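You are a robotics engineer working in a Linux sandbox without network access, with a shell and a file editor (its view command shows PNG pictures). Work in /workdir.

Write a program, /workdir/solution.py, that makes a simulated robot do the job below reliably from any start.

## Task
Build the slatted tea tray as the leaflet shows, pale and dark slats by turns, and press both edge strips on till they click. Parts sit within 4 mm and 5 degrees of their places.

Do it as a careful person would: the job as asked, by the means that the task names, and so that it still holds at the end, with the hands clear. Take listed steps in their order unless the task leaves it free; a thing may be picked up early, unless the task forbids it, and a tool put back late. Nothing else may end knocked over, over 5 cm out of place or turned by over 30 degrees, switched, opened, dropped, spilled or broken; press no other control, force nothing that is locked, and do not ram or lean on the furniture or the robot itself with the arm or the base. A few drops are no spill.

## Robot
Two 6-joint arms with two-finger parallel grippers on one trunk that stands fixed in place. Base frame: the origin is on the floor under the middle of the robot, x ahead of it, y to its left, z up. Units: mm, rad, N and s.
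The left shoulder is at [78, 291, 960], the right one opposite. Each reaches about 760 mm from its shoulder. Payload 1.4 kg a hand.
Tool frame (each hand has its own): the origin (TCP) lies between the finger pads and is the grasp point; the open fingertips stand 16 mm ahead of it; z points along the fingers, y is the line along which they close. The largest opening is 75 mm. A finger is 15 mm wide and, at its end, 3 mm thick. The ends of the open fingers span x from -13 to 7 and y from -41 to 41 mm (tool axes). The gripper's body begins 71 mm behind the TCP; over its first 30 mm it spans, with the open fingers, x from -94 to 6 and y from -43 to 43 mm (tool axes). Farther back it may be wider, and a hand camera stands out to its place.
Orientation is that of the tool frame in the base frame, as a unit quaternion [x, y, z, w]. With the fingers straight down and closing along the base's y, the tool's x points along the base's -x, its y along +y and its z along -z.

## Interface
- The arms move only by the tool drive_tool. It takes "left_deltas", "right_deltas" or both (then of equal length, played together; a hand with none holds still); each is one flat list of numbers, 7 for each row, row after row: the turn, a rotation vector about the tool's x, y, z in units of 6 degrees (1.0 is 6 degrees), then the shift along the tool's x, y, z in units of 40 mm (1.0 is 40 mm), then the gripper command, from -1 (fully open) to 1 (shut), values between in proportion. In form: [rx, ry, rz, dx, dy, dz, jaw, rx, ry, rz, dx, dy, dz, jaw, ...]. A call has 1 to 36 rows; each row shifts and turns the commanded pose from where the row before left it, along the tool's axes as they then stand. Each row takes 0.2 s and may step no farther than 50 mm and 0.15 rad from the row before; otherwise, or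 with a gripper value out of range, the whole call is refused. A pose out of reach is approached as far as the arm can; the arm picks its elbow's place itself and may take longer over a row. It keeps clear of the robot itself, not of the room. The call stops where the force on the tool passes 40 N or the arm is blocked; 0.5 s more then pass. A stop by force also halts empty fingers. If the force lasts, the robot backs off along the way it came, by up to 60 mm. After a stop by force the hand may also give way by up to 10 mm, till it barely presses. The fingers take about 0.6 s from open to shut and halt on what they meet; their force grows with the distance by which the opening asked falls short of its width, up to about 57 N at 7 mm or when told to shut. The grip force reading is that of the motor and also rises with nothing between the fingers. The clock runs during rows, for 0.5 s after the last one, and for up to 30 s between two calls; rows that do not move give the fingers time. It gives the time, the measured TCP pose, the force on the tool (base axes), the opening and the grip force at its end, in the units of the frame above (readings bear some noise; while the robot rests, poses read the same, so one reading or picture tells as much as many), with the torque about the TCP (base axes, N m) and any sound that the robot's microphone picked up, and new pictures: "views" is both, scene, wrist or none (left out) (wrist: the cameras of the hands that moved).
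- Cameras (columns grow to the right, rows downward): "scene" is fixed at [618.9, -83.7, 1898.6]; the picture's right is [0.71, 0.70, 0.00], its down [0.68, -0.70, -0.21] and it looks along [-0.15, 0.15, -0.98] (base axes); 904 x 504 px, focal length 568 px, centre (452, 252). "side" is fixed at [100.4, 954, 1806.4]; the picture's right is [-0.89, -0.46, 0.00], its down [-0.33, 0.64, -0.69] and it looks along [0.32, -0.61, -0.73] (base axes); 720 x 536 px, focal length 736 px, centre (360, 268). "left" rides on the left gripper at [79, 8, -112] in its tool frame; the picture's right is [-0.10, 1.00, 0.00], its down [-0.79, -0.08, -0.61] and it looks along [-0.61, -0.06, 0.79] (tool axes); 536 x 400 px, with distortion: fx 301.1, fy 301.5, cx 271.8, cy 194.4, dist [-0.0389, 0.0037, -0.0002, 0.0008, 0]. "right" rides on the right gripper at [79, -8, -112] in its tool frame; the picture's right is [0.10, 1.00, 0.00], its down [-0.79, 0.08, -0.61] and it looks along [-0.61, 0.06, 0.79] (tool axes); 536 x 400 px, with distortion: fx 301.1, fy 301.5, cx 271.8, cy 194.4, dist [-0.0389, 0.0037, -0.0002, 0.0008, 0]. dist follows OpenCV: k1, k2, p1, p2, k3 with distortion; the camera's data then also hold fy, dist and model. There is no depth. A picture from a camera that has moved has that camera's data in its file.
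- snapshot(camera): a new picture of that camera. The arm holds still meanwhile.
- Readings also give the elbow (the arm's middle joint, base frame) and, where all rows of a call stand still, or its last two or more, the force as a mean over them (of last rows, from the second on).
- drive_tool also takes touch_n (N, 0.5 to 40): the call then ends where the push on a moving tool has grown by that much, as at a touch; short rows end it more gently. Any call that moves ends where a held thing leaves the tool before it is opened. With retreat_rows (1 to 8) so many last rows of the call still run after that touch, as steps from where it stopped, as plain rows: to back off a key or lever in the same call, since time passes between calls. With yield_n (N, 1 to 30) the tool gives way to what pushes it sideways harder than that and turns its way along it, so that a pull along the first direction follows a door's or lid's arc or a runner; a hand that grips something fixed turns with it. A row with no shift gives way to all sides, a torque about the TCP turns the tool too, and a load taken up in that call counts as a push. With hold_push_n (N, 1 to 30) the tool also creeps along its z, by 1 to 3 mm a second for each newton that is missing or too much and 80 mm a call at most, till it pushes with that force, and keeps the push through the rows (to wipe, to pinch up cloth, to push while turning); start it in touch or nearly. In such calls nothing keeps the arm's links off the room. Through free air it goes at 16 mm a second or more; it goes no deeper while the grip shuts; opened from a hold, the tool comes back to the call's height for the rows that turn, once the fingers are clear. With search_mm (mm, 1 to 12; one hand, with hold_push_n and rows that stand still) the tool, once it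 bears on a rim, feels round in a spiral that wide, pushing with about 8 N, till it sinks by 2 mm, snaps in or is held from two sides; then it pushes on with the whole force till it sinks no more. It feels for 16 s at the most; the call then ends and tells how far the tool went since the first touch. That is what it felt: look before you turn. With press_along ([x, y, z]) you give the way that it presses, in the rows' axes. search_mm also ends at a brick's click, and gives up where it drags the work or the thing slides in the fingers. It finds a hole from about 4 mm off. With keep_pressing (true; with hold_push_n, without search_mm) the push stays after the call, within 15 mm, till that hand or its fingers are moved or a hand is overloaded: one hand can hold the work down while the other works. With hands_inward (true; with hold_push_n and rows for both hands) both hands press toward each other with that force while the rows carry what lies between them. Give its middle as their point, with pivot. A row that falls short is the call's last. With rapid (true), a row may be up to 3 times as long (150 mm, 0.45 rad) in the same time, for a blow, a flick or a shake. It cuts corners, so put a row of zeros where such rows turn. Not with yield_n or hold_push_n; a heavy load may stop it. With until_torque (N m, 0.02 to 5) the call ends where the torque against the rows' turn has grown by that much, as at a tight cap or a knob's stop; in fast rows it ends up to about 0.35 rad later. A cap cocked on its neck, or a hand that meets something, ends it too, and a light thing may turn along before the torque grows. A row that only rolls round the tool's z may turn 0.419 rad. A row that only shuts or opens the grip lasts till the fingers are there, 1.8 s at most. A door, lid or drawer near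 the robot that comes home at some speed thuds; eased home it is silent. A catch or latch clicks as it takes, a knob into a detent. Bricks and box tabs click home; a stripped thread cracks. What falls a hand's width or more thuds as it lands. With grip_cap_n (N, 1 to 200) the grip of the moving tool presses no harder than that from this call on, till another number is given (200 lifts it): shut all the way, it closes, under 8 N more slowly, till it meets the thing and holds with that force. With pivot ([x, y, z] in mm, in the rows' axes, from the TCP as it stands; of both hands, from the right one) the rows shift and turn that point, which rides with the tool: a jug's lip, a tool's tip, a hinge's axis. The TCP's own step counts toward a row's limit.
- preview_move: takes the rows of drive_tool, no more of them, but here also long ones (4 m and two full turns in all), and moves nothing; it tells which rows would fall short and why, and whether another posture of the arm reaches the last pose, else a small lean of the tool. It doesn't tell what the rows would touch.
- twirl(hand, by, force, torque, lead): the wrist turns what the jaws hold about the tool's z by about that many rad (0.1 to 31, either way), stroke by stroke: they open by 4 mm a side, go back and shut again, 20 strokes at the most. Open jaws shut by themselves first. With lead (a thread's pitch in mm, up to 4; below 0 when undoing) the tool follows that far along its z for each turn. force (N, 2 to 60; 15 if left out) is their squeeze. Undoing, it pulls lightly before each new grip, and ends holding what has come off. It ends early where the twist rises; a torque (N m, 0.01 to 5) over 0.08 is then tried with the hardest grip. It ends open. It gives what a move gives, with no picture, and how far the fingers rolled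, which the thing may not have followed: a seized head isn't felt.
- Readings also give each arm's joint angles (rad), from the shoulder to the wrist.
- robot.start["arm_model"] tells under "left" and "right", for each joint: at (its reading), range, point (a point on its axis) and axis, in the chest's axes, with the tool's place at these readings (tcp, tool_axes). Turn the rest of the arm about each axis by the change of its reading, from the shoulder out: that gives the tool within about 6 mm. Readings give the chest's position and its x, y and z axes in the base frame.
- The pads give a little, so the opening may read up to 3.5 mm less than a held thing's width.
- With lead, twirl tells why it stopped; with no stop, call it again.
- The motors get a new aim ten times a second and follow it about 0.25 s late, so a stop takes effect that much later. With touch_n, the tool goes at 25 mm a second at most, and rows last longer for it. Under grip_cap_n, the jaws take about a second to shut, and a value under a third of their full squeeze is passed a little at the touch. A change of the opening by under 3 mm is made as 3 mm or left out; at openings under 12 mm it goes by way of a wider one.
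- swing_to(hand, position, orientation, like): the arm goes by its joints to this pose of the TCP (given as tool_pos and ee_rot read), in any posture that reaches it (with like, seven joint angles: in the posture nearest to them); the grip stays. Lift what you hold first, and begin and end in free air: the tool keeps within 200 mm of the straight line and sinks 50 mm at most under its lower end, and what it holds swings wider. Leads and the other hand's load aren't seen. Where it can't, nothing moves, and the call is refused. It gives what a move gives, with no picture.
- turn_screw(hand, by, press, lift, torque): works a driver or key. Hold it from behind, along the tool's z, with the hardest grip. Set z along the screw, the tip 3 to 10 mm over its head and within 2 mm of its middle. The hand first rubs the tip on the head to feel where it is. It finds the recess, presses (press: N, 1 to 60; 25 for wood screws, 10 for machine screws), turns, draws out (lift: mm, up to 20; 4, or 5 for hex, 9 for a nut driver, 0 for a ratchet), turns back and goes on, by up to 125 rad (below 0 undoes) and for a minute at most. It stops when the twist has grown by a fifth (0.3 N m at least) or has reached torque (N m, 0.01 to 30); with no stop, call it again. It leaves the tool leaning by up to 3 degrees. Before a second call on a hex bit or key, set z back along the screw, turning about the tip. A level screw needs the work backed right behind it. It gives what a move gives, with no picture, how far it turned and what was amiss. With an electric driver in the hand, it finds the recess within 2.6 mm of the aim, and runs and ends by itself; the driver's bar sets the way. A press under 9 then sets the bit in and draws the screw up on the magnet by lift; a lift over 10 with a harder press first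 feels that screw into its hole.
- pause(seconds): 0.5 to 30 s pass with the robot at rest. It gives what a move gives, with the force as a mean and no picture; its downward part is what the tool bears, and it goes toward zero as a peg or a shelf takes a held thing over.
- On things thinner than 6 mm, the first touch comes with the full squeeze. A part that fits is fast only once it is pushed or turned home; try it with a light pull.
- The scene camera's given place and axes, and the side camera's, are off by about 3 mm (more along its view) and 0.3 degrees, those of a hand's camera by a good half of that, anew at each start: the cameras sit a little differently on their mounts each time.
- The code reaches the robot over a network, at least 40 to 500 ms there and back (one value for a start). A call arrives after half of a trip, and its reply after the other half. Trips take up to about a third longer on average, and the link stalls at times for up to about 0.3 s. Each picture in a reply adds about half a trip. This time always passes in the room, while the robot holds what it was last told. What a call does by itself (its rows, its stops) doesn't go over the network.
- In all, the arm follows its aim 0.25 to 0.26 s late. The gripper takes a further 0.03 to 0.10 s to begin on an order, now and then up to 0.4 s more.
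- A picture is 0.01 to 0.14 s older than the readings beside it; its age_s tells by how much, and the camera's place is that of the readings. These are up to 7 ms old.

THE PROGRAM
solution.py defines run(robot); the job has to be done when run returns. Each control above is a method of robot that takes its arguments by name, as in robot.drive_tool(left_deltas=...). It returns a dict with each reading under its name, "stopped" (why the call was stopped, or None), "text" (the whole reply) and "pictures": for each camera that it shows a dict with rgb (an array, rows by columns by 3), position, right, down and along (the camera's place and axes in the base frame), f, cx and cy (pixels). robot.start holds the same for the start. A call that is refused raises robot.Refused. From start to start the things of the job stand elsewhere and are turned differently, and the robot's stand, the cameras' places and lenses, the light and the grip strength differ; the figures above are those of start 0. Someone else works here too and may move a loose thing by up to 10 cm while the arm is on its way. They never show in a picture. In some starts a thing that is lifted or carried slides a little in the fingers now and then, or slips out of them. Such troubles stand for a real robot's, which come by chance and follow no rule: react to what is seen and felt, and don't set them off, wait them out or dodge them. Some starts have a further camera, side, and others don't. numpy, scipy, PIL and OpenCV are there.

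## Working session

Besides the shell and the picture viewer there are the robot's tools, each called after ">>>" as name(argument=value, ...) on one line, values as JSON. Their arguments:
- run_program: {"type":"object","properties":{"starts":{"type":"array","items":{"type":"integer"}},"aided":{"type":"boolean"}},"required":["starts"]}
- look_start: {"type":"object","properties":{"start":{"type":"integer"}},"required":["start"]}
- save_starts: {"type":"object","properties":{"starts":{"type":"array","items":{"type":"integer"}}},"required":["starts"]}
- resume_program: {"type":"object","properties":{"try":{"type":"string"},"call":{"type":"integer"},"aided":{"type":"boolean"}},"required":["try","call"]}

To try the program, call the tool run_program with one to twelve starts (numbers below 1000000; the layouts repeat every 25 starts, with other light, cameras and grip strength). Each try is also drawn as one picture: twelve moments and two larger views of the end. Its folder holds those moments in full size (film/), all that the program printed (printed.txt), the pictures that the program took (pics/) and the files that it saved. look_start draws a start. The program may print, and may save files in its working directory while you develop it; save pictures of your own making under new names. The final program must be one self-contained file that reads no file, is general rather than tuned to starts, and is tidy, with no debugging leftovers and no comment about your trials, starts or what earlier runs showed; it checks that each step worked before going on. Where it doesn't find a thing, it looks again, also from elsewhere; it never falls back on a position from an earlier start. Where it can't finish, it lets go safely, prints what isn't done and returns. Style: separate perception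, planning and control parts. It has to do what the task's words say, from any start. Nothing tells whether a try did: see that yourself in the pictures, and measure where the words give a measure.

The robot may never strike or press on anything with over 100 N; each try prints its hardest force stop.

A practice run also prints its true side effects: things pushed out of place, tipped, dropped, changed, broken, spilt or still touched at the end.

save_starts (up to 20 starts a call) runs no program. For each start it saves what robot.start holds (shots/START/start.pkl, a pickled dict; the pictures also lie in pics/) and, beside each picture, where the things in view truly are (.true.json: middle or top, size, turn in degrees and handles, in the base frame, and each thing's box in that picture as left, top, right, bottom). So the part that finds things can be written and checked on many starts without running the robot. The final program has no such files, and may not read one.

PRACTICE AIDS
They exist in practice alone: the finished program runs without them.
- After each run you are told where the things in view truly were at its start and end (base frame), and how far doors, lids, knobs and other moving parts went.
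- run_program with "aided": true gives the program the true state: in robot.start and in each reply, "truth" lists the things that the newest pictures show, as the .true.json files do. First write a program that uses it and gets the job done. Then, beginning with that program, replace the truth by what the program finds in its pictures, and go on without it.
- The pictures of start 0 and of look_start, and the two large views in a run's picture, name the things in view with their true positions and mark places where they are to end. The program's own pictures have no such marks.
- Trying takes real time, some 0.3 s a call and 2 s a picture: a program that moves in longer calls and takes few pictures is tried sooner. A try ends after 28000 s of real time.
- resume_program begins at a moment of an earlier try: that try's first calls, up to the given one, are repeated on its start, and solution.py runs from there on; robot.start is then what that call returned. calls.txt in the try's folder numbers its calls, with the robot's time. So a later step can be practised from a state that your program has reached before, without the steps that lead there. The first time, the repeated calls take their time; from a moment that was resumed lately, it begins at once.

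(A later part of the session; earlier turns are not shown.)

```bash
cd /workdir; cat src/h_control.py src/e_kinematics.py
```

```text
# ======================================================================================
# Control: moving one arm
# ======================================================================================

class Mishap(Exception):
    """A step did not turn out as it should."""


class Impasse(Exception):
    """The job cannot go on."""


def eased(count):
    """Shares of a way, for a move that starts and ends gently."""
    shares = np.arange(1, count + 1) / count
    return shares * shares * (3 - 2 * shares)


def miss_between(actual, wanted):
    """The shift and the turn, in base axes, from one pose to another."""
    return np.r_[wanted[:3, 3] - actual[:3, 3], rotation_vector(wanted[:3, :3] @ actual[:3, :3].T)]


def nudged(matrix, miss):
    return pose(matrix[:3, 3] + miss[:3], rotation(miss[3:]) @ matrix[:3, :3])


class Arm:
    """Moves a hand to true poses. The trim makes up for what friction and load keep it short by."""

    LEAST_ROOM, CALM_ROOM = 2.5, 7.0    # of reach; a nearly straight arm sways

    def __init__(self, robot, world, hand):
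        self.robot, self.world, self.hand = robot, world, hand
        self.command, self.trim, self.jaw = hand.reading, np.zeros(6), -1.0
        self.force, self.heard, self.overstretched = np.zeros(3), "", False

    def drive(self, commands, rests=0):
        """Sends the commanded pose through these, and then rests so many rows."""
        rows = []
        for command in commands:
            step = step_between(self.command, command)
            count = int(max(np.linalg.norm(step[:3]) / 46, np.linalg.norm(step[3:]) / 0.14)) + 1
            for _ in range(count):
                step = step_between(self.command, command) / count
                rows.append([*step[3:] / (6 * DEG), *step[:3] / 40, self.jaw])
                self.command, count = self.command @ step_pose(step), count - 1
        rows += [[0] * 6 + [self.jaw]] * rests
        for first in range(0, len(rows), 36):
            deltas = [float(number) for row in rows[first:first + 36] for number in row]
            self._call(self.robot.drive_tool, **{self.hand.name + "_deltas": deltas}, views="none")
            if self.overstretched:
                raise Mishap(f"the {self.hand.name} elbow has passed through straight")

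    def _call(self, control, **arguments):
        """Uses a control of the robot, takes in its readings, and raises a mishap if anything is amiss."""
        hand = self.hand
        try:
            reply = control(**arguments)
        except self.robot.Refused as refusal:
            self.command = hand.reading
            raise Mishap(f"{hand.name} arm: {refusal}") from refusal
        hand.note(hand.reading_in(reply))
        self.overstretched = reply[hand.name + "_joint angles"][3] < hand.kinematics.straight_elbow - 2 * DEG
        hand.opening, self.force = reply[hand.name + "_opening"], np.array(reply[hand.name + "_wrist_force"])
        self.heard += str(reply.get("heard") or "")
        trouble = reply["stopped"] or ("out of reach" if "out of reach" in reply["text"] else None)
        if trouble:
            self.command, self.trim = hand.reading, np.zeros(6)
        if hand.load and ("left the tool" in reply["text"] or hand.opening < hand.load.kind.grip_width - 5):
            trouble = f"the {hand.load.kind.name} slipped out"
            hand.drop_load()
        if trouble:
            raise Mishap(f"{hand.name} arm: {trouble}")

    def heard_click(self):
        return "snap" in self.heard or "click" in self.heard

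    def set_opening(self, opening):
        """The fingers go there with the next move."""
        self.jaw = float(np.clip(1 - opening / 37.5, -1, 1))

    def open_to(self, opening):
        self.set_opening(opening)
        self.drive([], rests=3)

    def _reachable(self, command, room=LEAST_ROOM):
        command = self.hand.kinematics.within_reach(command, room)
        if command is None:
            raise Mishap(f"the {self.hand.name} arm cannot reach")
        return command

    def _command_for(self, tool, room=LEAST_ROOM):
        return self._reachable(nudged(self.hand.calibration.reading_for(tool), self.trim), room)

    def _line(self, start, end, pace):
        step = step_between(start, end)
        count = int(np.ceil(max(np.linalg.norm(step[:3]) / pace, np.linalg.norm(step[3:]) / 0.06, 1)))
        return [self._reachable(blend(start, end, share)) for share in eased(count + (count > 1))]

    def slide(self, tool, pace=12.0, rests=0, room=LEAST_ROOM):
        """Goes in a straight line, at so many mm a row."""
        self.drive(self._line(self.command, self._command_for(tool, room), pace), rests)

    def _raised(self, tool, floor=CLEAR_Z):
        """The pose, lifted if need be till the hand and its load are over a height."""
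        lowest = transform(tool, self.hand.outline())[:, 2].min()
        return shifted(tool, max(0, min(floor - lowest, CEILING_Z - tool[2, 3])) * UP)

    def rise(self):
        self.slide(self._raised(self.hand.pose), pace=16)

    def _way_to(self, tool, floor):
        """Commands that rise over a height, swing round the arm's base, and come down toward a pose."""
        kinematics, calibration = self.hand.kinematics, self.hand.calibration
        lifted, commands = self._raised(self.hand.pose, floor), []
        if lifted[2, 3] > self.hand.pose[2, 3] + 4:
            commands = self._line(self.command, self._command_for(lifted), 16)
        over, goal = (self._reachable(calibration.reading_for(self._raised(tool, z)), self.CALM_ROOM)
                      for z in (floor, CLEAR_Z))
        start, end = kinematics.polar(commands[-1] if commands else self.command), kinematics.polar(over)
        way = np.abs(end - start)
        count = int(max(np.linalg.norm(way[:3] * (500, 1, 1)) / 28, np.linalg.norm(way[3:]) / 0.085)) + 3
        commands += [self._reachable(kinematics.from_polar(*(start + share * (end - start))), self.CALM_ROOM)
                     for share in eased(count)]
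        return commands + (self._line(over, goal, 16) if over[2, 3] > goal[2, 3] + 1 else [])

    def _brushes_foreign_things(self, commands):
        outline = self.hand.outline()
        points = np.vstack([transform(self.hand.calibration.true_pose(command), outline) for command in commands])
        return grown(self.world.foreign, 12)[cells_of(points[points[:, 2] < HIGH_Z])].any()

    def travel(self, tool):
        """Goes over to a pose, or to over it if it lies low; by a high way if other things stand near."""
        commands = self._way_to(tool, CLEAR_Z)
        if self._brushes_foreign_things(commands):
            commands = self._way_to(tool, HIGH_Z)
        self.trim = np.zeros(6)
        self.drive(commands, rests=1)
        miss = miss_between(self.hand.reading, self.command)
        if np.linalg.norm(miss[:3]) > 11 or np.linalg.norm(miss[3:]) > 2 * DEG:
            self.command = self.hand.reading

    def settle(self, tool, shift=1.0, turn=0.4 * DEG, tries=4, upright=2.0, gain=0.8):
        """Trims the command till the hand is at the pose. Height and tilt count less by upright."""
        for attempt in range(tries + 1):
            miss = miss_between(self.hand.pose, tool)
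            weighed = miss / (1, 1, upright, upright, upright, 1)
            if np.linalg.norm(weighed[:3]) < shift and np.linalg.norm(weighed[3:]) < turn:
                return True
            if attempt < tries:
                self.drive(self._line(self.command, self._reachable(nudged(self.command, gain * miss)), 10))
                self.trim = miss_between(self.hand.calibration.reading_for(tool), self.command)
        return False

    @property
    def lag(self):
        """How far the hand stands over its command."""
        return self.hand.reading[2, 3] - self.command[2, 3]

    def steer(self, tool):
        """Trims toward a pose that lies no higher than the hand, without ever drawing the command up."""
        miss = 0.7 * miss_between(self.hand.pose, tool)
        miss[2] = min(miss[2] * 1.2, 0)
        self.drive(self._line(self.command, self._reachable(nudged(self.command, miss)), 5))
        self.trim = miss_between(self.hand.reading, self.command)
        self.trim[2] = np.clip(self.trim[2], -4.5, -2)

    def follow(self, tools):
        """Goes through these poses, one a row."""
        self.drive([self._command_for(tool) for tool in tools])

    def press(self, tool):
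        """Presses down from a pose, harder and harder, till a click. Tells whether it came to the whole force.

        The soft arm pushes outward as well as down, so the command is drawn in as it sinks.
        """
        way = -UP - 0.13 * unit(np.r_[tool[:2, 3] - self.hand.kinematics.base, 0])
        self.slide(shifted(tool, 18 * way), pace=4)
        touched, drift = self.hand.pose, np.zeros(3)
        for depth in range(24, 140, 6):
            if self.heard_click() or np.linalg.norm(drift) > 6:
                break
            if self.force[2] > (32 if self.lag < 75 else 29):
                return True
            self.slide(shifted(tool, depth * way - 2 * drift), pace=4)
            drift = (self.hand.pose - touched)[:3, 3] * (1, 1, 0)
        return False

    def ease(self):
        """Takes the push off a hand that has been lowered onto something."""
        self.drive([shifted(self.command, max(0, self.lag - 4) * UP)])

    def relax(self):
        """Brings the command back to where the hand is, so that it stops pushing."""
        self.trim = np.zeros(6)
        self.drive(self._line(self.command, self.hand.reading, 10))

    def _swing(self, goal):
        self._call(self.robot.swing_to, hand=self.hand.name, position=goal[:3, 3].tolist(),
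                   orientation=Rotation.from_matrix(goal[:3, :3]).as_quat().tolist())
        self.command = self.hand.reading

    def bend_elbow(self):
        """An overstretched elbow has to come back when the hand rises with its wrist bent to the stop."""
        kinematics = self.hand.kinematics
        self._swing(self._reachable(shifted(self.hand.reading, 120 * UP), 30))
        if self.overstretched:
            self._swing(kinematics.from_polar(kinematics.polar(self.hand.reading)[0], 400, 960, 0))

    def picture(self):
        """A picture of the hand's camera, once the arm is still."""
        hand = self.hand
        for _ in range(4):
            picture = self.robot.snapshot(camera=hand.name)["pictures"][hand.name]
            reading = camera_pose(picture) @ inverse(hand.mount)
            moved = np.linalg.norm((reading - hand.reading)[:3, 3])
            hand.note(reading)
            if moved < 1.0:
                break
        return picture


# ======================================================================================
# Planning: an arm's kinematics, and how far its hand truly lies from its readings
# ======================================================================================

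def angle_about(axis, start, end):
    return np.arctan2(np.linalg.det([axis, start, end]), start @ end - (axis @ start) * (axis @ end))


class Kinematics:
    """A base swing, three parallel joints and a two-joint wrist, from the robot's own arm model."""

    def __init__(self, model, chest):
        used = [k for k, axis in enumerate(model["axis"]) if np.any(axis)]
        self.at, self.limits = np.array(model["at"])[used], np.array(model["range"])[used]
        self.axes, self.points = unit(np.array(model["axis"])[used]), np.array(model["point"])[used] + chest
        tool_axes = Rotation.from_matrix(np.transpose(model["tool_axes"])).as_matrix()
        self.rest = pose(np.add(model["tcp"], chest), tool_axes)
        self.wrist = self.points[5] + self.axes[5] * ((self.points[4] - self.points[5]) @ self.axes[5])
        self.base = self.points[0, :2]
        self.links = np.diff(self.points[1:4], axis=0)
        self.lengths = np.linalg.norm(self.links, axis=1)
        self.straight_elbow = self.at[2] - angle_about(self.axes[1], *self.links)

    def solve(self, tool):
        """The joint angles for a pose, and the room in mm that the tightest joint has left."""
        base, shoulder, _, wrist_hinge = self.points[:4]
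        swing_axis, hinge, _, _, side_axis, roll_axis = self.axes
        move = tool @ inverse(self.rest)
        wrist = transform(move, self.wrist) - base
        swing = angle_about(swing_axis, self.wrist - base, wrist)
        back = rotation(-swing * swing_axis)
        turned = back @ move[:3, :3]
        side = np.arcsin(np.clip(hinge @ turned @ roll_axis, -1, 1)) - np.arcsin(hinge @ roll_axis)
        side *= np.sign(np.linalg.det([hinge, side_axis, roll_axis]))
        sideways = rotation(side * side_axis)
        tilt = angle_about(hinge, sideways @ roll_axis, turned @ roll_axis)
        tilted = rotation(tilt * hinge)
        roll = angle_about(roll_axis, side_axis, (tilted @ sideways).T @ turned @ side_axis)
        span = base + back @ wrist - tilted @ (self.wrist - wrist_hinge) - shoulder
        cosine = (span @ span - self.lengths @ self.lengths) / (2 * self.lengths.prod())
        bend = np.arccos(np.clip(cosine, -1, 1)) - angle_about(hinge, *self.links)
        lift = angle_about(hinge, self.links[0] + rotation(bend * hinge) @ self.links[1], span)
        joints = wrap(self.at + (swing, lift, bend, tilt - lift - bend, side, roll))
        to_limits = min((joints - self.limits[:, 0]).min(), (self.limits[:, 1] - joints).min())
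        return joints, min(self.lengths.sum() - np.linalg.norm(span), 100 * (to_limits - 0.1))

    def frames(self, joints):
        """The joints' axes and points at these angles."""
        move, axes, points = np.eye(4), [], []
        for axis, point, angle in zip(self.axes, self.points, joints - self.at):
            axes.append(move[:3, :3] @ axis)
            points.append(transform(move, point))
            turn = rotation(angle * axis)
            move = move @ pose(point - turn @ point, turn)
        return np.array(axes), np.array(points)

    def polar(self, tool):
        """A pose as heading, radius and height about the arm's base, and the hand's three angles."""
        x, y = tool[:2, 3] - self.base
        heading, (yaw, pitch, roll) = np.arctan2(y, x), hand_angles(tool[:3, :3])
        return np.array([heading, np.hypot(x, y), tool[2, 3], wrap(yaw - heading), pitch, roll])

    def from_polar(self, heading, radius, z, yaw, pitch=0.0, roll=0.0):
        position = np.r_[self.base + radius * np.array([np.cos(heading), np.sin(heading)]), z]
        return pose(position, hand_axes(heading + yaw, pitch, roll))

    def within_reach(self, tool, room):
        """The pose itself, or the nearest in or out along the radius that leaves this room, or else any."""
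        outward = np.r_[unit(tool[:2, 3] - self.base), 0]
        for least, shift in itertools.product((room, 0.5, -8, -15), sorted(np.arange(-200, 100, 2.0), key=abs)):
            if self.solve(shifted(tool, shift * outward))[1] >= least:
                return shifted(tool, shift * outward)
        return None


class Calibration:
    """Learns the true tool pose from the hand camera: a Kalman filter over the arm's faults.

    These are the joints' offsets, scales and play, the seat of the base and of the tool, and a
    remainder that holds only near the place where it was seen.
    """

    REMAINDER = spread(1.0, 0.25)
    PER_LOOK = spread(0.6, 0.15)

    def __init__(self, kinematics, reading):
        self.kinematics, self.reading = kinematics, reading
        sigma = np.r_[np.repeat((2.5, 0.7), 6) * DEG, np.array([0.15, 0.03, 0.08, 0.05, 0.08, 0.1]) * DEG,
                      spread(10, 1), spread(3, 1.5), self.REMAINDER]
        self.faults, self.covariance = np.zeros(len(sigma)), np.diag(sigma ** 2)
        self.play = np.zeros(6)

    def follow(self, reading):
        """Notes that the arm has moved."""
        turned = self.kinematics.solve(reading)[0] - self.kinematics.solve(self.reading)[0]
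        self.play = np.clip(self.play + turned / (0.2 * DEG), -1, 1)
        travel = np.linalg.norm(step_between(self.reading, reading) * np.repeat((1, 200), 3))
        keep = np.ones(len(self.faults))
        keep[-6:] = np.exp(-travel / 300)
        self.faults *= keep
        self.covariance *= np.outer(keep, keep)
        self.covariance[-6:, -6:] += np.diag((1 - keep[-6:] ** 2) * self.REMAINDER ** 2)
        self.reading = reading

    def _effects(self, reading):
        """The step of the tool, in its own axes, for each fault."""
        joints = self.kinematics.solve(reading)[0]
        axes, points = self.kinematics.frames(joints)
        axes, points = np.vstack([axes, np.eye(3)]), np.vstack([points, np.tile(points[0], (3, 1))])
        back = reading[:3, :3]
        turns = np.c_[np.cross(axes, reading[:3, 3] - points) @ back, axes @ back].T
        return np.c_[turns[:, :6], turns[:, :6] * (joints - (0, 0.7, 1.2, 1.0, 1.57, 0)), turns[:, :6] * self.play,
                     np.r_[back.T, np.zeros((3, 3))], turns[:, 6:], np.eye(6), np.eye(6)]

    def true_pose(self, reading):
        return reading @ step_pose(self._effects(reading) @ self.faults)

    def reading_for(self, true, rounds=3):
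        reading = true
        for _ in range(rounds):
            reading = true @ inverse(step_pose(self._effects(reading) @ self.faults))
        return reading

    def move_tool(self, shift):
        self.faults[-12:-9] += shift

    def expect(self, node):
        """Sets the tool's node to what is known before a picture is fitted."""
        self.covariance[-6:, -6:] += np.diag(self.PER_LOOK ** 2)
        effects = self._effects(self.reading)
        node.expect(self.true_pose(self.reading), effects @ self.covariance @ effects.T)

    def learn(self, node):
        effects = self._effects(self.reading)
        gain = self.covariance @ effects.T @ node.information
        self.faults += gain @ (step_between(self.reading, node.local) - effects @ self.faults)
        self.covariance -= gain @ (np.linalg.inv(node.information) - node.covariance) @ gain.T
```

```bash
cd /workdir; cat src/f_world.py src/b_models.py
```

```text
# ======================================================================================
# Perception: what is known of the parts and the hands
# ======================================================================================

LOST, LOOSE, HELD, SEATED = "lost", "loose", "held", "seated"


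def lying(shift, turn_deg):
    """The spread of a part that lies flat."""
    return spread((shift, shift, 0.05), (0.02, 0.02, turn_deg))


USUAL_SPREAD = {LOOSE: lying(0.8, 0.5), HELD: spread((0.4, 0.1, 0.3), (0.2, 0.4, 0.1)),
                SEATED: spread((0.6, 0.4, 0.3), (0.4, 0.2, 0.2))}
NEW_GRIP_SPREAD = spread((1.2, 1.2, 0.8), (1.0, 1.0, 0.6))
NEW_SEAT_SPREAD = spread((1.5, 1.0, 2.0), (1.5, 1.0, 0.7))
SLID_GRIP_SPREAD = spread((4.0, 0.3, 4.0), (0.6, 4.0, 0.3))


class Part(Body):
    def __init__(self, kind):
        super().__init__(kind.shape, Node(pose()))
        self.kind, self.state, self.sigma = kind, LOST, None
        self.place = None           # its number among the kind's places, once it is seated
        self.match = None           # the share of its edges found in the last look, if it was in view
        self.maybe_unmoved = False  # it is lost, but no picture has shown it gone
        self.sought_afresh = False  # it has been lost once, so a survey vouches for its place
        self.confirmed = False      # it was seen in its place after it was let go
        self.clicked = False
        self.vain_presses = 0       # with the whole force, since it was seated

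    def put(self, state, where, sigma, parent=None):
        self.state, self.sigma, self.node.parent = state, sigma, parent
        self.node.expect(where if parent is None else inverse(parent.pose) @ where, sigma)

    def lose(self):
        """It is no longer known where the part is; its pose is where it was last."""
        self.maybe_unmoved, self.sought_afresh, self.place = self.state == LOOSE, True, None
        self.put(LOST, self.pose, None)

    def footprint(self, where=None):
        return fill_hull(transform(self.pose if where is None else where, self.shape.bounds.corners))


class Hand:
    def __init__(self, name, start):
        self.name, self.side = name, 1 if name == "left" else -1
        self.kinematics = Kinematics(start["arm_model"][name], np.array(start["chest position"]))
        reading = self.reading_in(start)
        self.calibration = Calibration(self.kinematics, reading)
        self.opening = start[name + "_opening"]
        self.node = Node(reading)
        self.mount = inverse(reading) @ camera_pose(start["pictures"][name])
        self.camera = Node(self.mount, parent=self.node)
        self.load, self.first_grip, self.grip_is_new = None, None, False

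    def reading_in(self, reply):
        return pose(reply[self.name + "_tool_pos"], Rotation.from_quat(reply[self.name + "_ee_rot"]).as_matrix())

    def note(self, reading):
        self.calibration.follow(reading)
        self.node.local = self.calibration.true_pose(reading)

    @property
    def reading(self):
        return self.calibration.reading

    @property
    def pose(self):
        return self.node.pose

    def take_load(self, part):
        """The fingers have shut on a part, which they centre and square."""
        held = inverse(self.pose) @ part.pose
        along, across = unit(held[:3, 0] * (1, 0, 1)), np.array([0, np.sign(held[1, 1]), 0])
        held = pose(held[:3, 3] * (1, 0, 1), np.c_[along, across, np.cross(along, across)])
        part.put(HELD, self.pose @ held, NEW_GRIP_SPREAD, self.node)
        self.load, self.first_grip, self.grip_is_new = part, inverse(held), True

    def laying(self, where):
        """The tool's pose that lays the load at a pose. If it has tilted in the fingers, the table rights it."""
        tool = where @ self.first_grip
        return shifted(tool, (where - tool @ self.load.node.local)[:3, 3] * (1, 1, 0))

    def load_tilt(self):
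        """How far the load has turned in the fingers since they shut on it."""
        return np.linalg.norm(rotation_vector((self.first_grip @ self.load.node.local)[:3, :3]))

    def drop_load(self):
        self.load.lose()
        self.load = None

    def _move_tool(self, shift):
        """The fingers lie by this shift from where they were thought to, as seen from the camera."""
        for node in [self.camera] + ([self.load.node] if self.load else []):
            node.local = pose(-shift) @ node.local
        self.calibration.move_tool(shift)
        self.note(self.reading)

    def centre_on_load(self):
        """A held part lies midway between the pads, which tells how far aside the camera truly sits."""
        aside = inverse(self.load.node.local)[1, 3] * -self.load.node.local[1, 1]
        self._move_tool(np.array([0, 0.6 * aside, 0]))
        self.grip_is_new = False

    def outline(self):
        """Points all over the hand and its load, in the tool frame."""
        if not self.load:
            return hand_points(0)
        points = np.vstack([self.load.shape.bounds.corners, self.load.shape.points[::7]])
        return np.vstack([hand_points(0), transform(self.load.node.local, points)])

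    def tips_height(self):
        return transform(self.pose, hand_points(0))[:, 2].min() - TABLE_Z

    def tips_on_table(self):
        """The fingertips touch the table, which tells how far ahead of the camera they truly are."""
        self._move_tool(np.array([0, 0, 0.6 * np.clip(self.tips_height() + 0.7, -3, 3)]))

    def room(self, tool):
        """How much the arm has to spare at a true pose: in reach, and between its camera and the trunk."""
        reading = self.calibration.reading_for(tool, 2)
        from_trunk = np.max(np.abs((reading @ self.mount)[:2, 3]) - TRUNK_REACH)
        return min(self.kinematics.solve(reading)[1], from_trunk)


class World:
    LEAST_POINTS = 14
    SURE_MATCH, GOOD_MATCH, FAIR_MATCH = 0.88, 0.55, 0.45

    def __init__(self, start):
        self.hands = [Hand(name, start) for name in ("left", "right")]
        self.parts = [Part(kind) for kind in KINDS for _ in range(kind.count)]
        self.frame = self.parts[0]
        self.cameras = {name: Node(camera_pose(picture), spread((3, 3, 5), 0.3))
                        for name, picture in start["pictures"].items() if name in ("scene", "side")}
        self.overview = self.table = self.ground = None
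        self.foreign = np.ones(GRID.shape[:2], bool)

    def other(self, hand):
        return next(each for each in self.hands if each is not hand)

    def those(self, state, kind=None):
        return [part for part in self.parts if part.state == state and kind in (None, part.kind)]

    def known(self):
        unknown = (LOST, SEATED) if self.frame.state == LOST else (LOST,)
        return [part for part in self.parts if part.state not in unknown]

    def _screens(self, viewer):
        return [body for hand in self.hands for body in hand_bodies(hand.node, hand.opening, hand is viewer)]

    def fixed_view(self, name, picture):
        return View(picture, self.cameras[name], self._screens(None), self.ground)

    def hand_view(self, hand, picture):
        return View(picture, hand.camera, self._screens(hand), self.ground)

    def free_distance(self, ignore=(), reserved=False):
        """For each cell of the table, the distance to the nearest thing on it or reserved cell."""
        taken = self.foreign | reserved
        for part in self.those(LOOSE):
            if part not in ignore:
                taken |= part.footprint()
        for part in self.those(LOST):
            taken |= grown(part.footprint(), 60)
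        return distance_inside(~taken)

    def survey(self, views):
        """Notes which parts the views show gone, and then seeks all lost parts in them."""
        for view in views if self.known() else ():
            top = self._aligned(view)
            for part in self.parts:
                if (part.state == LOOSE or part.state == LOST and part.maybe_unmoved) and top.shows_gone(part):
                    part.lose()
                    part.maybe_unmoved = False
        self.seek(views)

    def seek(self, views):
        for view in views:
            if view.node is self.cameras["scene"]:
                self.overview = TopView(view)
                self.table = self.overview.table_top() if self.table is None else self.table
            if self.those(LOST):
                self._find_lost(self._aligned(view))
            self._map_table()

    def _aligned(self, view):
        """The view from above, with a fixed camera's place corrected by the parts that are known."""
        if view.node.parent is None:
            fit([view], self.known(), self.known(), [view.node], ((9, 6), (4, 2)))
        return TopView(view)

    def _find_lost(self, top):
        fresh = []
        for kind in KINDS:
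            lost = self.those(LOST, kind)
            materials = (WALNUT, PALE, BLACK) if kind is FRAME and self.those(SEATED) else (kind.material,)
            found = top.find(kind, len(lost), self.known(), self.table, materials) if lost else ()
            for part, where in zip(lost, found):
                yaw = yaw_of(part.pose) + wrap(yaw_of(where) - yaw_of(part.pose), np.pi)
                part.put(LOOSE, flat_pose(*where[:3, 3], yaw), lying(5, 3))
                fresh.append(part)
        if fresh:
            fit([top.view], self.known(), self.known(), [part.node for part in fresh], ((6, 4), (3, 2)))
        for part in fresh:
            part.sigma = lying(2, 1.5)

    def _map_table(self):
        """What the last overview shows on the table besides the kit's parts is foreign."""
        top = self.overview
        explained = np.any([grown(top.silhouette(part, 0.0), 12) for part in self.known()] + [top.bare], axis=0)
        self.foreign &= grown(distance_inside(~explained & (distance_inside(self.table) > 12)) > 5, 8)
        self.ground = (distance_inside(self.table) > 6) & ~self.foreign

    def trust_unmoved(self):
        """Parts that are found nowhere else, and that no view shows gone, still lie where they lay."""
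        for part in self.those(LOST):
            if part.maybe_unmoved:
                part.put(LOOSE, part.pose, lying(3, 2))

    def look(self, pictures, lengthwise=None):
        """Fits the hands and the parts to the hand cameras' pictures. Tells whether they fitted."""
        parts = self.known()
        before = {part: part.node.local for part in parts}
        for part in parts:
            part.node.expect(part.node.local, part.sigma)
        views = {hand: self.hand_view(hand, picture) for hand, picture in pictures.items()}
        for hand in views:
            hand.calibration.expect(hand.node)
        for hand, view in views.items():
            self._aim_roughly(hand, view)
        nodes = [hand.node for hand in views] + [part.node for part in parts]
        outlines = fit(views.values(), parts, parts, nodes, ((10, 6), (4, 2.5)))
        if lengthwise:
            shift = length_search(lengthwise, [each for each in outlines if each.body is lengthwise])
            if shift:
                lengthwise.node.expect(lengthwise.node.local @ pose((shift, 0, 0)), lengthwise.sigma)
        for hand in views:
            if hand.load:
                self._follow_slide(hand.load, views.values())
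        outlines = fit(views.values(), parts, parts, nodes, ((2.5, 2),))
        fitted = self._accept(views, outlines, before)
        if fitted and lengthwise and self._slid_along(lengthwise, views.values()):
            lengthwise.match = 0.0
        return fitted

    def _slid_along(self, part, views):
        """Whether a loose part has been moved along its length, which leaves its long edges where they were."""
        if part.state != LOOSE or part.sought_afresh:
            return False
        others = [other for other in self.those(LOOSE) if other is not part]
        return any(abs(TopView(view, others + [part]).lengthwise_miss(part, part.kind.material, others)) > 14
                   for view in views)

    def _follow_slide(self, part, views):
        """Moves a held part in the plane of the pads, if the pictures clearly fit better that way."""
        node = part.node
        prior, grip = node.mean, node.local

        def trial(start, sigma, reaches):
            node.expect(start, sigma)
            outlines = fit(views, [part], self.known(), [node], reaches)
            return self._match(outlines) or 0.0, support_of(outlines)[0], node.local

        match, found, _ = trial(grip, part.sigma, ((2,),))
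        pads, trials = pose(TIP * 0.7), []
        for turn, out in itertools.product(sorted(range(-28, 29, 4), key=abs), (0, 6)) if match < 0.7 else ():
            start = pads @ step_pose(np.array([0, 0, out, 0, turn * DEG, 0])) @ inverse(pads) @ grip
            trials.append(trial(start, SLID_GRIP_SPREAD, ((12, 8), (5, 2))))
        trials = [each for each in trials if each[1] > found]
        best, _, slid = max(trials, key=lambda each: each[0], default=(0.0, 0.0, None))
        if best > max(match + 0.15, self.GOOD_MATCH):
            node.expect(slid, NEW_GRIP_SPREAD)
        else:
            node.expect(prior, part.sigma)
            node.local = grip

    def _aim_roughly(self, hand, view):
        """Turns a hand whose pose is still vague till the picture fits.

        Parts that lie side by side fit in several ways by their long edges, so the likeliest turns are tried out.
        """
        sigma = np.sqrt(np.diag(hand.node.covariance))
        reach = min(2.5 * np.hypot(sigma[:3].max() / 170, sigma[3:].max()), 10 * DEG)
        parts = self.known()
        standing = [part for part in parts if part.state != HELD]
        outlines = outlines_of([view], standing, parts)
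        if reach < 2 * DEG or sum(map(len, outlines)) <= self.LEAST_POINTS:
            return
        steps = int(min(2.5 * sigma[3:].max() / (2 * DEG), 3))
        first, *others = slide_search(view, outlines, reach, np.arange(-steps, steps + 1) * 2 * DEG)
        camera, nodes, best = hand.camera.pose, [part.node for part in standing], (-1.0, None)
        for turn in [first, pose()] + others:
            hand.node.local = camera @ turn @ inverse(hand.camera.local)
            match = self._match(fit([view], standing, parts, [hand.node] + nodes, ((12, 7), (4, 2.5)))) or 0.0
            best = (match, hand.node.local) if match > best[0] + 0.06 else best
            for node in nodes:
                node.local = node.mean
            if match > self.SURE_MATCH:
                break
        hand.node.local = best[1]

    def _match(self, outlines):
        found, count = support_of(outlines)
        return found / count if count >= self.LEAST_POINTS else None

    def _accept(self, views, outlines, before):
        """Keeps what fitted well; the other parts go back to where they were thought to be before."""
        fitted = True
        for hand, view in views.items():
            match = self._match([each for each in outlines if each.view is view and each.body.state != HELD])
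            if match is not None and match > self.FAIR_MATCH:
                hand.calibration.learn(hand.node)
            else:
                hand.node.local, fitted = hand.node.mean, False
        for part in self.known():
            part.match = self._match([each for each in outlines if part.node in each.body.node.chain()])
            if fitted and self.sees(part):
                seen = np.sqrt(np.diag(part.node.covariance))
                part.sigma = np.maximum(seen, USUAL_SPREAD[part.state])
            else:
                part.node.local = before[part]
        for hand in views:
            if fitted and hand.load and hand.grip_is_new and self.sees(hand.load):
                hand.centre_on_load()
        return fitted

    def sees(self, part):
        """Whether the last look found a part. Shadows hide many edges of one that is held or in the frame."""
        return part.match is not None and part.match > (self.GOOD_MATCH if part.state == LOOSE else self.FAIR_MATCH)


# ======================================================================================
# Models of the kit. A part's origin is the middle of its underside, x runs along it.
# ======================================================================================

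TABLE, PALE, DARK, WALNUT, BLACK, BRASS, HOLE, OTHER = range(8)
COLOURS = np.array([(215, 207, 185), (222, 178, 108), (140, 85, 58), (112, 74, 62), (52, 52, 57),
                    (165, 122, 35), (35, 22, 16), (58, 58, 58)], float)
SIDES = (-1, 1)

TABLE_Z = 740.0
FEET_Z, FLOOR_Z, POCKET_Z, WALL_Z, PEG_Z = 3.2, 12.0, 35.5, 60.6, 70.2
HALF_LENGTH, HALF_WIDTH, INNER_X, INNER_Y = 150.0, 91.0, 136.4, 71.2
POCKET_Y, POCKET_HALF, POCKET_END = 40.0, 6.7, 144.4
PEG_X, PEG_Y = 120.0, 76.0
NOTCH_PITCH, NOTCH_HALF, NOTCH_Z = 37.0, 12.6, 12.8


def both_ways(half):
    return -half, half


def frame_shape():
    solids = [box(both_ways(HALF_LENGTH), both_ways(HALF_WIDTH), (FEET_Z, FLOOR_Z), WALNUT)]
    inner, outer = POCKET_Y - POCKET_HALF, POCKET_Y + POCKET_HALF
    for side in SIDES:
        solids += [box(both_ways(HALF_LENGTH), (side * INNER_Y, side * HALF_WIDTH), (FLOOR_Z, WALL_Z), WALNUT),
                   box((side * INNER_X, side * HALF_LENGTH), both_ways(INNER_Y), (FLOOR_Z, POCKET_Z), WALNUT),
                   box((side * POCKET_END, side * HALF_LENGTH), both_ways(INNER_Y), (POCKET_Z, WALL_Z), WALNUT)]
        solids += [box((side * INNER_X, side * POCKET_END), span, (POCKET_Z, WALL_Z), WALNUT)
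                   for span in ((-INNER_Y, -outer), both_ways(inner), (outer, INNER_Y))]
        for end in SIDES:
            rings = [ring(end * PEG_X, side * PEG_Y, z, radius, 8)
                     for z, radius in ((WALL_Z, 3.0), (WALL_Z + 6.5, 3.0), (PEG_Z, 1.5))]
            solids.append(Solid(np.vstack(rings), BRASS))
    return Shape(solids, 4.0)


def pan_shape():
    """A black tub with a rib for a handle. Only its outer edges show."""
    corners = [(end * (134 - inset - a), side * (69 - inset - b), z) for end in SIDES for side in SIDES
               for inset, z in ((5, 0), (-0.2, 21.5)) for a, b in ((0, 7), (2, 2), (7, 0))]
    return Shape([Solid(corners, BLACK)], 4.0)


def bearer_shape():
    solids = [box(both_ways(143), both_ways(6), (0, NOTCH_Z), PALE)]
    for tooth in range(-4, 4):
        start, end = tooth * NOTCH_PITCH + NOTCH_HALF, (tooth + 1) * NOTCH_PITCH - NOTCH_HALF
        foot = (start if tooth > -4 else -143, end if tooth < 3 else 143)
        top = (start + 1.8 if tooth > -4 else -143, end - 1.8 if tooth < 3 else 143)
        solids.append(Solid([(x, side * 6, z) for side in SIDES
                             for span, z in ((foot, NOTCH_Z), (foot, 18), (top, 20.3)) for x in span], PALE))
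    return Shape(solids, 3.0)


def slat_shape(material):
    return Shape([box(both_ways(69.5), both_ways(12), (0, 12), material)], 3.0)


def strip_shape():
    holes = [Solid(np.vstack([ring(end * PEG_X, 0, z, 3.8, 10) for z in (-0.05, 12.05)]), HOLE) for end in SIDES]
    return Shape([box(both_ways(HALF_LENGTH), both_ways(15), (0, 12), WALNUT)] + holes, 4.0)


@dataclass(eq=False)
class Kind:
    """One sort of part: its shape, how it is held and where it goes in the frame."""

    name: str
    shape: Shape
    count: int
    grip_width: float = 0.0
    grip_range: float = 0.0     # how far from the middle it may be held
    tips_z: float = 0.5         # of the fingertips over its underside
    most_pitch: float = 30 * DEG
    bearing: float = 0.0        # from its middle to the two points that have to find their way in
    entry_z: float = WALL_Z     # of its underside in the frame, where these may catch
    end_room: float = 2.4       # how far it may be shifted lengthwise to let one end in first
    rest_z: float = 0.0         # over its place, where it lies when let go
    leeway: float = 3.7         # how much higher it may seem, and still be in
    places: tuple = ()

    @property
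    def size(self):
        return self.shape.high - self.shape.low

    @property
    def material(self):
        return self.shape.solids[0].material


def slat_kind(name, material, notches):
    places = tuple(flat_pose(notch * NOTCH_PITCH, 0, POCKET_Z + NOTCH_Z, 90 * DEG) for notch in notches)
    return Kind(name, slat_shape(material), len(places), 24, 20, bearing=69.5, places=places)


FRAME = Kind("frame", frame_shape(), 1)
PAN = Kind("drip pan", pan_shape(), 1, 10, 24, tips_z=3, most_pitch=35 * DEG, bearing=134, entry_z=WALL_Z - 19.5,
           leeway=19, places=(flat_pose(0, 0, FLOOR_Z),))
BEARER = Kind("bearer", bearer_shape(), 2, 12, 56, bearing=143, end_room=2.0, leeway=7,
              places=tuple(flat_pose(0, side * POCKET_Y, POCKET_Z) for side in SIDES))
PALE_SLAT = slat_kind("pale slat", PALE, (-3, -1, 1, 3))
DARK_SLAT = slat_kind("dark slat", DARK, (-2, 0, 2))
STRIP = Kind("edge strip", strip_shape(), 2, 30, 60, bearing=PEG_X, entry_z=PEG_Z, end_room=0, rest_z=1.2, leeway=4,
             places=tuple(flat_pose(0, side * PEG_Y, WALL_Z) for side in SIDES))
KINDS = (FRAME, PAN, STRIP, BEARER, PALE_SLAT, DARK_SLAT)
LEAFLET_ORDER = (PAN, BEARER, PALE_SLAT, DARK_SLAT, STRIP)


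# ======================================================================================
# Models of the hand, in the tool frame
# ======================================================================================

TIP = np.array([0.0, 0.0, 16.0])
TRUNK_REACH = (190.0, 230.0)        # a hand's camera meets the trunk within this x and y
FINGER_SECTIONS = ((16, -8, 7, 3), (-15, -26, 7, 7.5), (-55, -54, 7, 23), (-72, -66, 7, 23))


def finger_shape(side, margin):
    """A finger whose pad lies in the plane y = 0. A section is its z, back, front and thickness."""
    rims = [[(x, side * y, z + margin) for x in (back - margin, front + margin) for y in (-margin, thick + margin)]
            for z, back, front, thick in FINGER_SECTIONS]
    return Shape([Solid(lower + upper, OTHER) for lower, upper in zip(rims, rims[1:])])


FINGERS = {side: finger_shape(side, 1.2) for side in SIDES}
PALM = Shape([box((-95, 8), both_ways(44), (-105, -62), OTHER), box((-78, -10), both_ways(34), (-200, -105), OTHER)])
CAMERA_MOUNT = Shape([box((62, 108), both_ways(24), (-146, -103), OTHER),
                      box((-10, 80), both_ways(14), (-160, -128), OTHER)])


BODY_POINTS = np.array([*itertools.product(np.linspace(-94, 8, 6), np.linspace(-43, 43, 5), (-71, -101)),
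                        *((x, y, z) for x, z in ((68, -120), (90, -104), (108, -127)) for y in (-20, 0, 20))])


@functools.lru_cache(None)
def hand_points(opening):
    """Points all over the hand's surface, to test its clearance."""
    rims = np.array([[(x, side * (opening / 2 + y), z) for side in SIDES for x in np.linspace(back, front, 4)
                      for y in (0, thick)] for z, back, front, thick in FINGER_SECTIONS])
    return np.vstack([np.linspace(lower, upper, 5).reshape(-1, 3) for lower, upper in zip(rims, rims[1:])]
                     + [BODY_POINTS])


DOWN = np.diag([-1.0, 1.0, -1.0])


def hand_axes(yaw, pitch=0.0, roll=0.0):
    """Fingers down and closing across the yaw; the pitch leans them along it, the roll to its left."""
    return rotation((0, 0, yaw)) @ rotation((roll, 0, 0)) @ rotation((0, -pitch, 0)) @ DOWN


def hand_angles(axes):
    yaw, roll, back = Rotation.from_matrix(axes @ DOWN).as_euler("ZXY")
    return yaw, -back, roll
```

```bash
cd /workdir; ls runs | tail -5; ls runs/053*/ | head -20; cat dev/stat_slip.py | head -40; python3 dev/stat_slip.py 2>&1 | tail -30
```

```text
053_start169
053_start170
053_start171
053_start172
053_start173
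runs/053_start151/:
calls.txt
film
film.png
look001.jpg
look002.jpg
look003.jpg
look004.jpg
look005.jpg
look006.jpg
look007.jpg
look008.jpg
look009.jpg
look010.jpg
look011.jpg
look012.jpg
look013.jpg
look014.jpg
look015.jpg
look016.jpg
import glob,re
for d in sorted(glob.glob('/workdir/runs/0[2345]*')):
    try: L=open(d+'/trace.txt').read().split('\n')
    except: continue
    for i,l in enumerate(L):
        if 'MISHAP' in l and 'slipped out' in l:
            co=[x for x in L[:i] if 'carry_out' in x or 'turn_over' in x]
            if not co: continue
            co=re.sub(r' +',' ',co[-1]); m=re.search(r'carry_out ([a-z ]+)\((\S+) (\S+) \S+\|(\S+)\) (\w+) off(\S+) p(\d+)',co)
            t=[x for x in L[max(0,i-3):i] if 'TEXT' in x]; pos=re.search(r'tool_pos: (\[[^\]]*\])',t[-1])[1] if t else ''
            sv=[x for x in L[i:] if 'SURVEY' in x][:1]
            k=m[1] if m else '?'
            after=re.findall(k+r'\([^)]*\)|lost',re.sub(r' +',' ',sv[0])) if sv and m else ''
            print(d[-12:],m.groups() if m else co[:60],pos,re.sub(r'\.\d| 7[34]\d\.\d|'+k,'',' '.join(after)) if m else '')
/032_start39 ('edge strip', '400.0', '23.1', '89.8', 'left', '0', '10') [408.2, 41.8, 837.9] (308 12|-90) (400 25|-93)
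/032_start39 ('edge strip', '400.3', '25.3', '-93.7', 'left', '0', '10') [409.7, 45.9, 833.3] (308 12|-90) (399 27|-93)
/032_start41 ('dark slat', '714.6', '-312.7', '43.7', 'right', '58', '47') [675.0, -350.6, 822.1] (706 -313|45)
/032_start44 ('dark slat', '753.9', '-219.9', '16.2', 'right', '34', '47') [554.0, -150.7, 835.3] (632 -180|21)
/033_start28 ('edge strip', '433.2', '103.8', '85.7', 'left', '0', '15') [429.0, 101.7, 840.9] (406 108|-99) (331 114|-88)
/033_start43 ('edge strip', '336.9', '118.1', '84.5', 'left', '0', '15') [339.1, 113.8, 838.5] (311 124|-90) (485 454|-0)
/035_start37 ('edge strip', '491.3', '400.7', '0.6', 'left', '20', '20') [470.9, 397.9, 831.8] (481 380|7)
/035_start49 ('edge strip', '325.8', '579.9', '89.6', 'left', '0', '10') [324.0, 585.2, 839.1] (321 579|90)
/037_start42 ('edge strip', '562.9', '-447.2', '-0.4', 'right', '0', '15') [546.5, -454.3, 837.0] (552 -441|1)
/037_start52 ('edge strip', '436.2', '57.8', '85.3', 'left', '0', '10') [424.7, 65.5, 834.7] (428 60|-95) (318 74|-90)
/037_start52 ('edge strip', '488.2', '435.6', '-0.1', 'left', '0', '15') [477.2, 430.9, 826.5] (481 434|-0)
/037_start57 ('bearer', '508.4', '179.7', '1.3', 'left', '0', '10') [518.6, 172.0, 830.0] (508 183|1) (458 141|0)
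044_start132 ('bearer', '519.9', '164.8', '1.3', 'left', '0', '10') [516.3, 169.9, 820.1] (516 166|1) (470 126|0)
044_start133 ('edge strip', '367.8', '37.4', '-89.9', 'left', '0', '15') [428.1, 118.3, 842.1] (355 54|-81) (356 532|91)
044_start133 ('pale slat', '462.4', '-249.7', '-92.0', 'right', '20', '30') [453.4, -268.4, 830.9] (460 -257|88)
044_start134 ('edge strip', '378.4', '35.8', '-90.0', 'left', '0', '15') [367.2, 38.3, 838.4] (326 37|-90) (386 42|-87)
s/050_start2  968.5 #619 turn_over edge strip(510.1 77.3 802.4|-89.8) [538.7, 231.1, 841.9] 
/051_start14 ('drip pan', '537.3', '403.1', '3.9', 'left', '0', '15') [540.0, 391.6, 821.9] (529 401|3)
s/051_start2 ('edge strip', '454.2', '-211.9', '-30.1', 'right', '40', '30') [407.1, -186.8, 824.9] (446 -213|-30)
s/051_start9 ('edge strip', '369.9', '24.6', '-90.1', 'left', '0', '15') [358.6, 37.3, 836.7] (321 26|-90) (389 29|-93)
s/051_start9 ('edge strip', '389.0', '29.6', '-93.4', 'left', '-90', '5') [369.7, -49.2, 836.8] (320 26|-90) (383 27|-93)
053_start155 ('edge strip', '337.9', '155.6', '89.7', 'left', '0', '15') [474.0, 497.9, 794.9] (488 435|0) (473 488|-0)
053_start170 ('edge strip', '371.5', '109.4', '-90.2', 'left', '0', '15') [366.3, 108.7, 836.6] (507 435|14) lost
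053_start173 ('edge strip', '417.0', '111.5', '-88.9', 'left', '0', '15') [406.0, 113.2, 826.3] (414 113|-89) (357 168|87)
```

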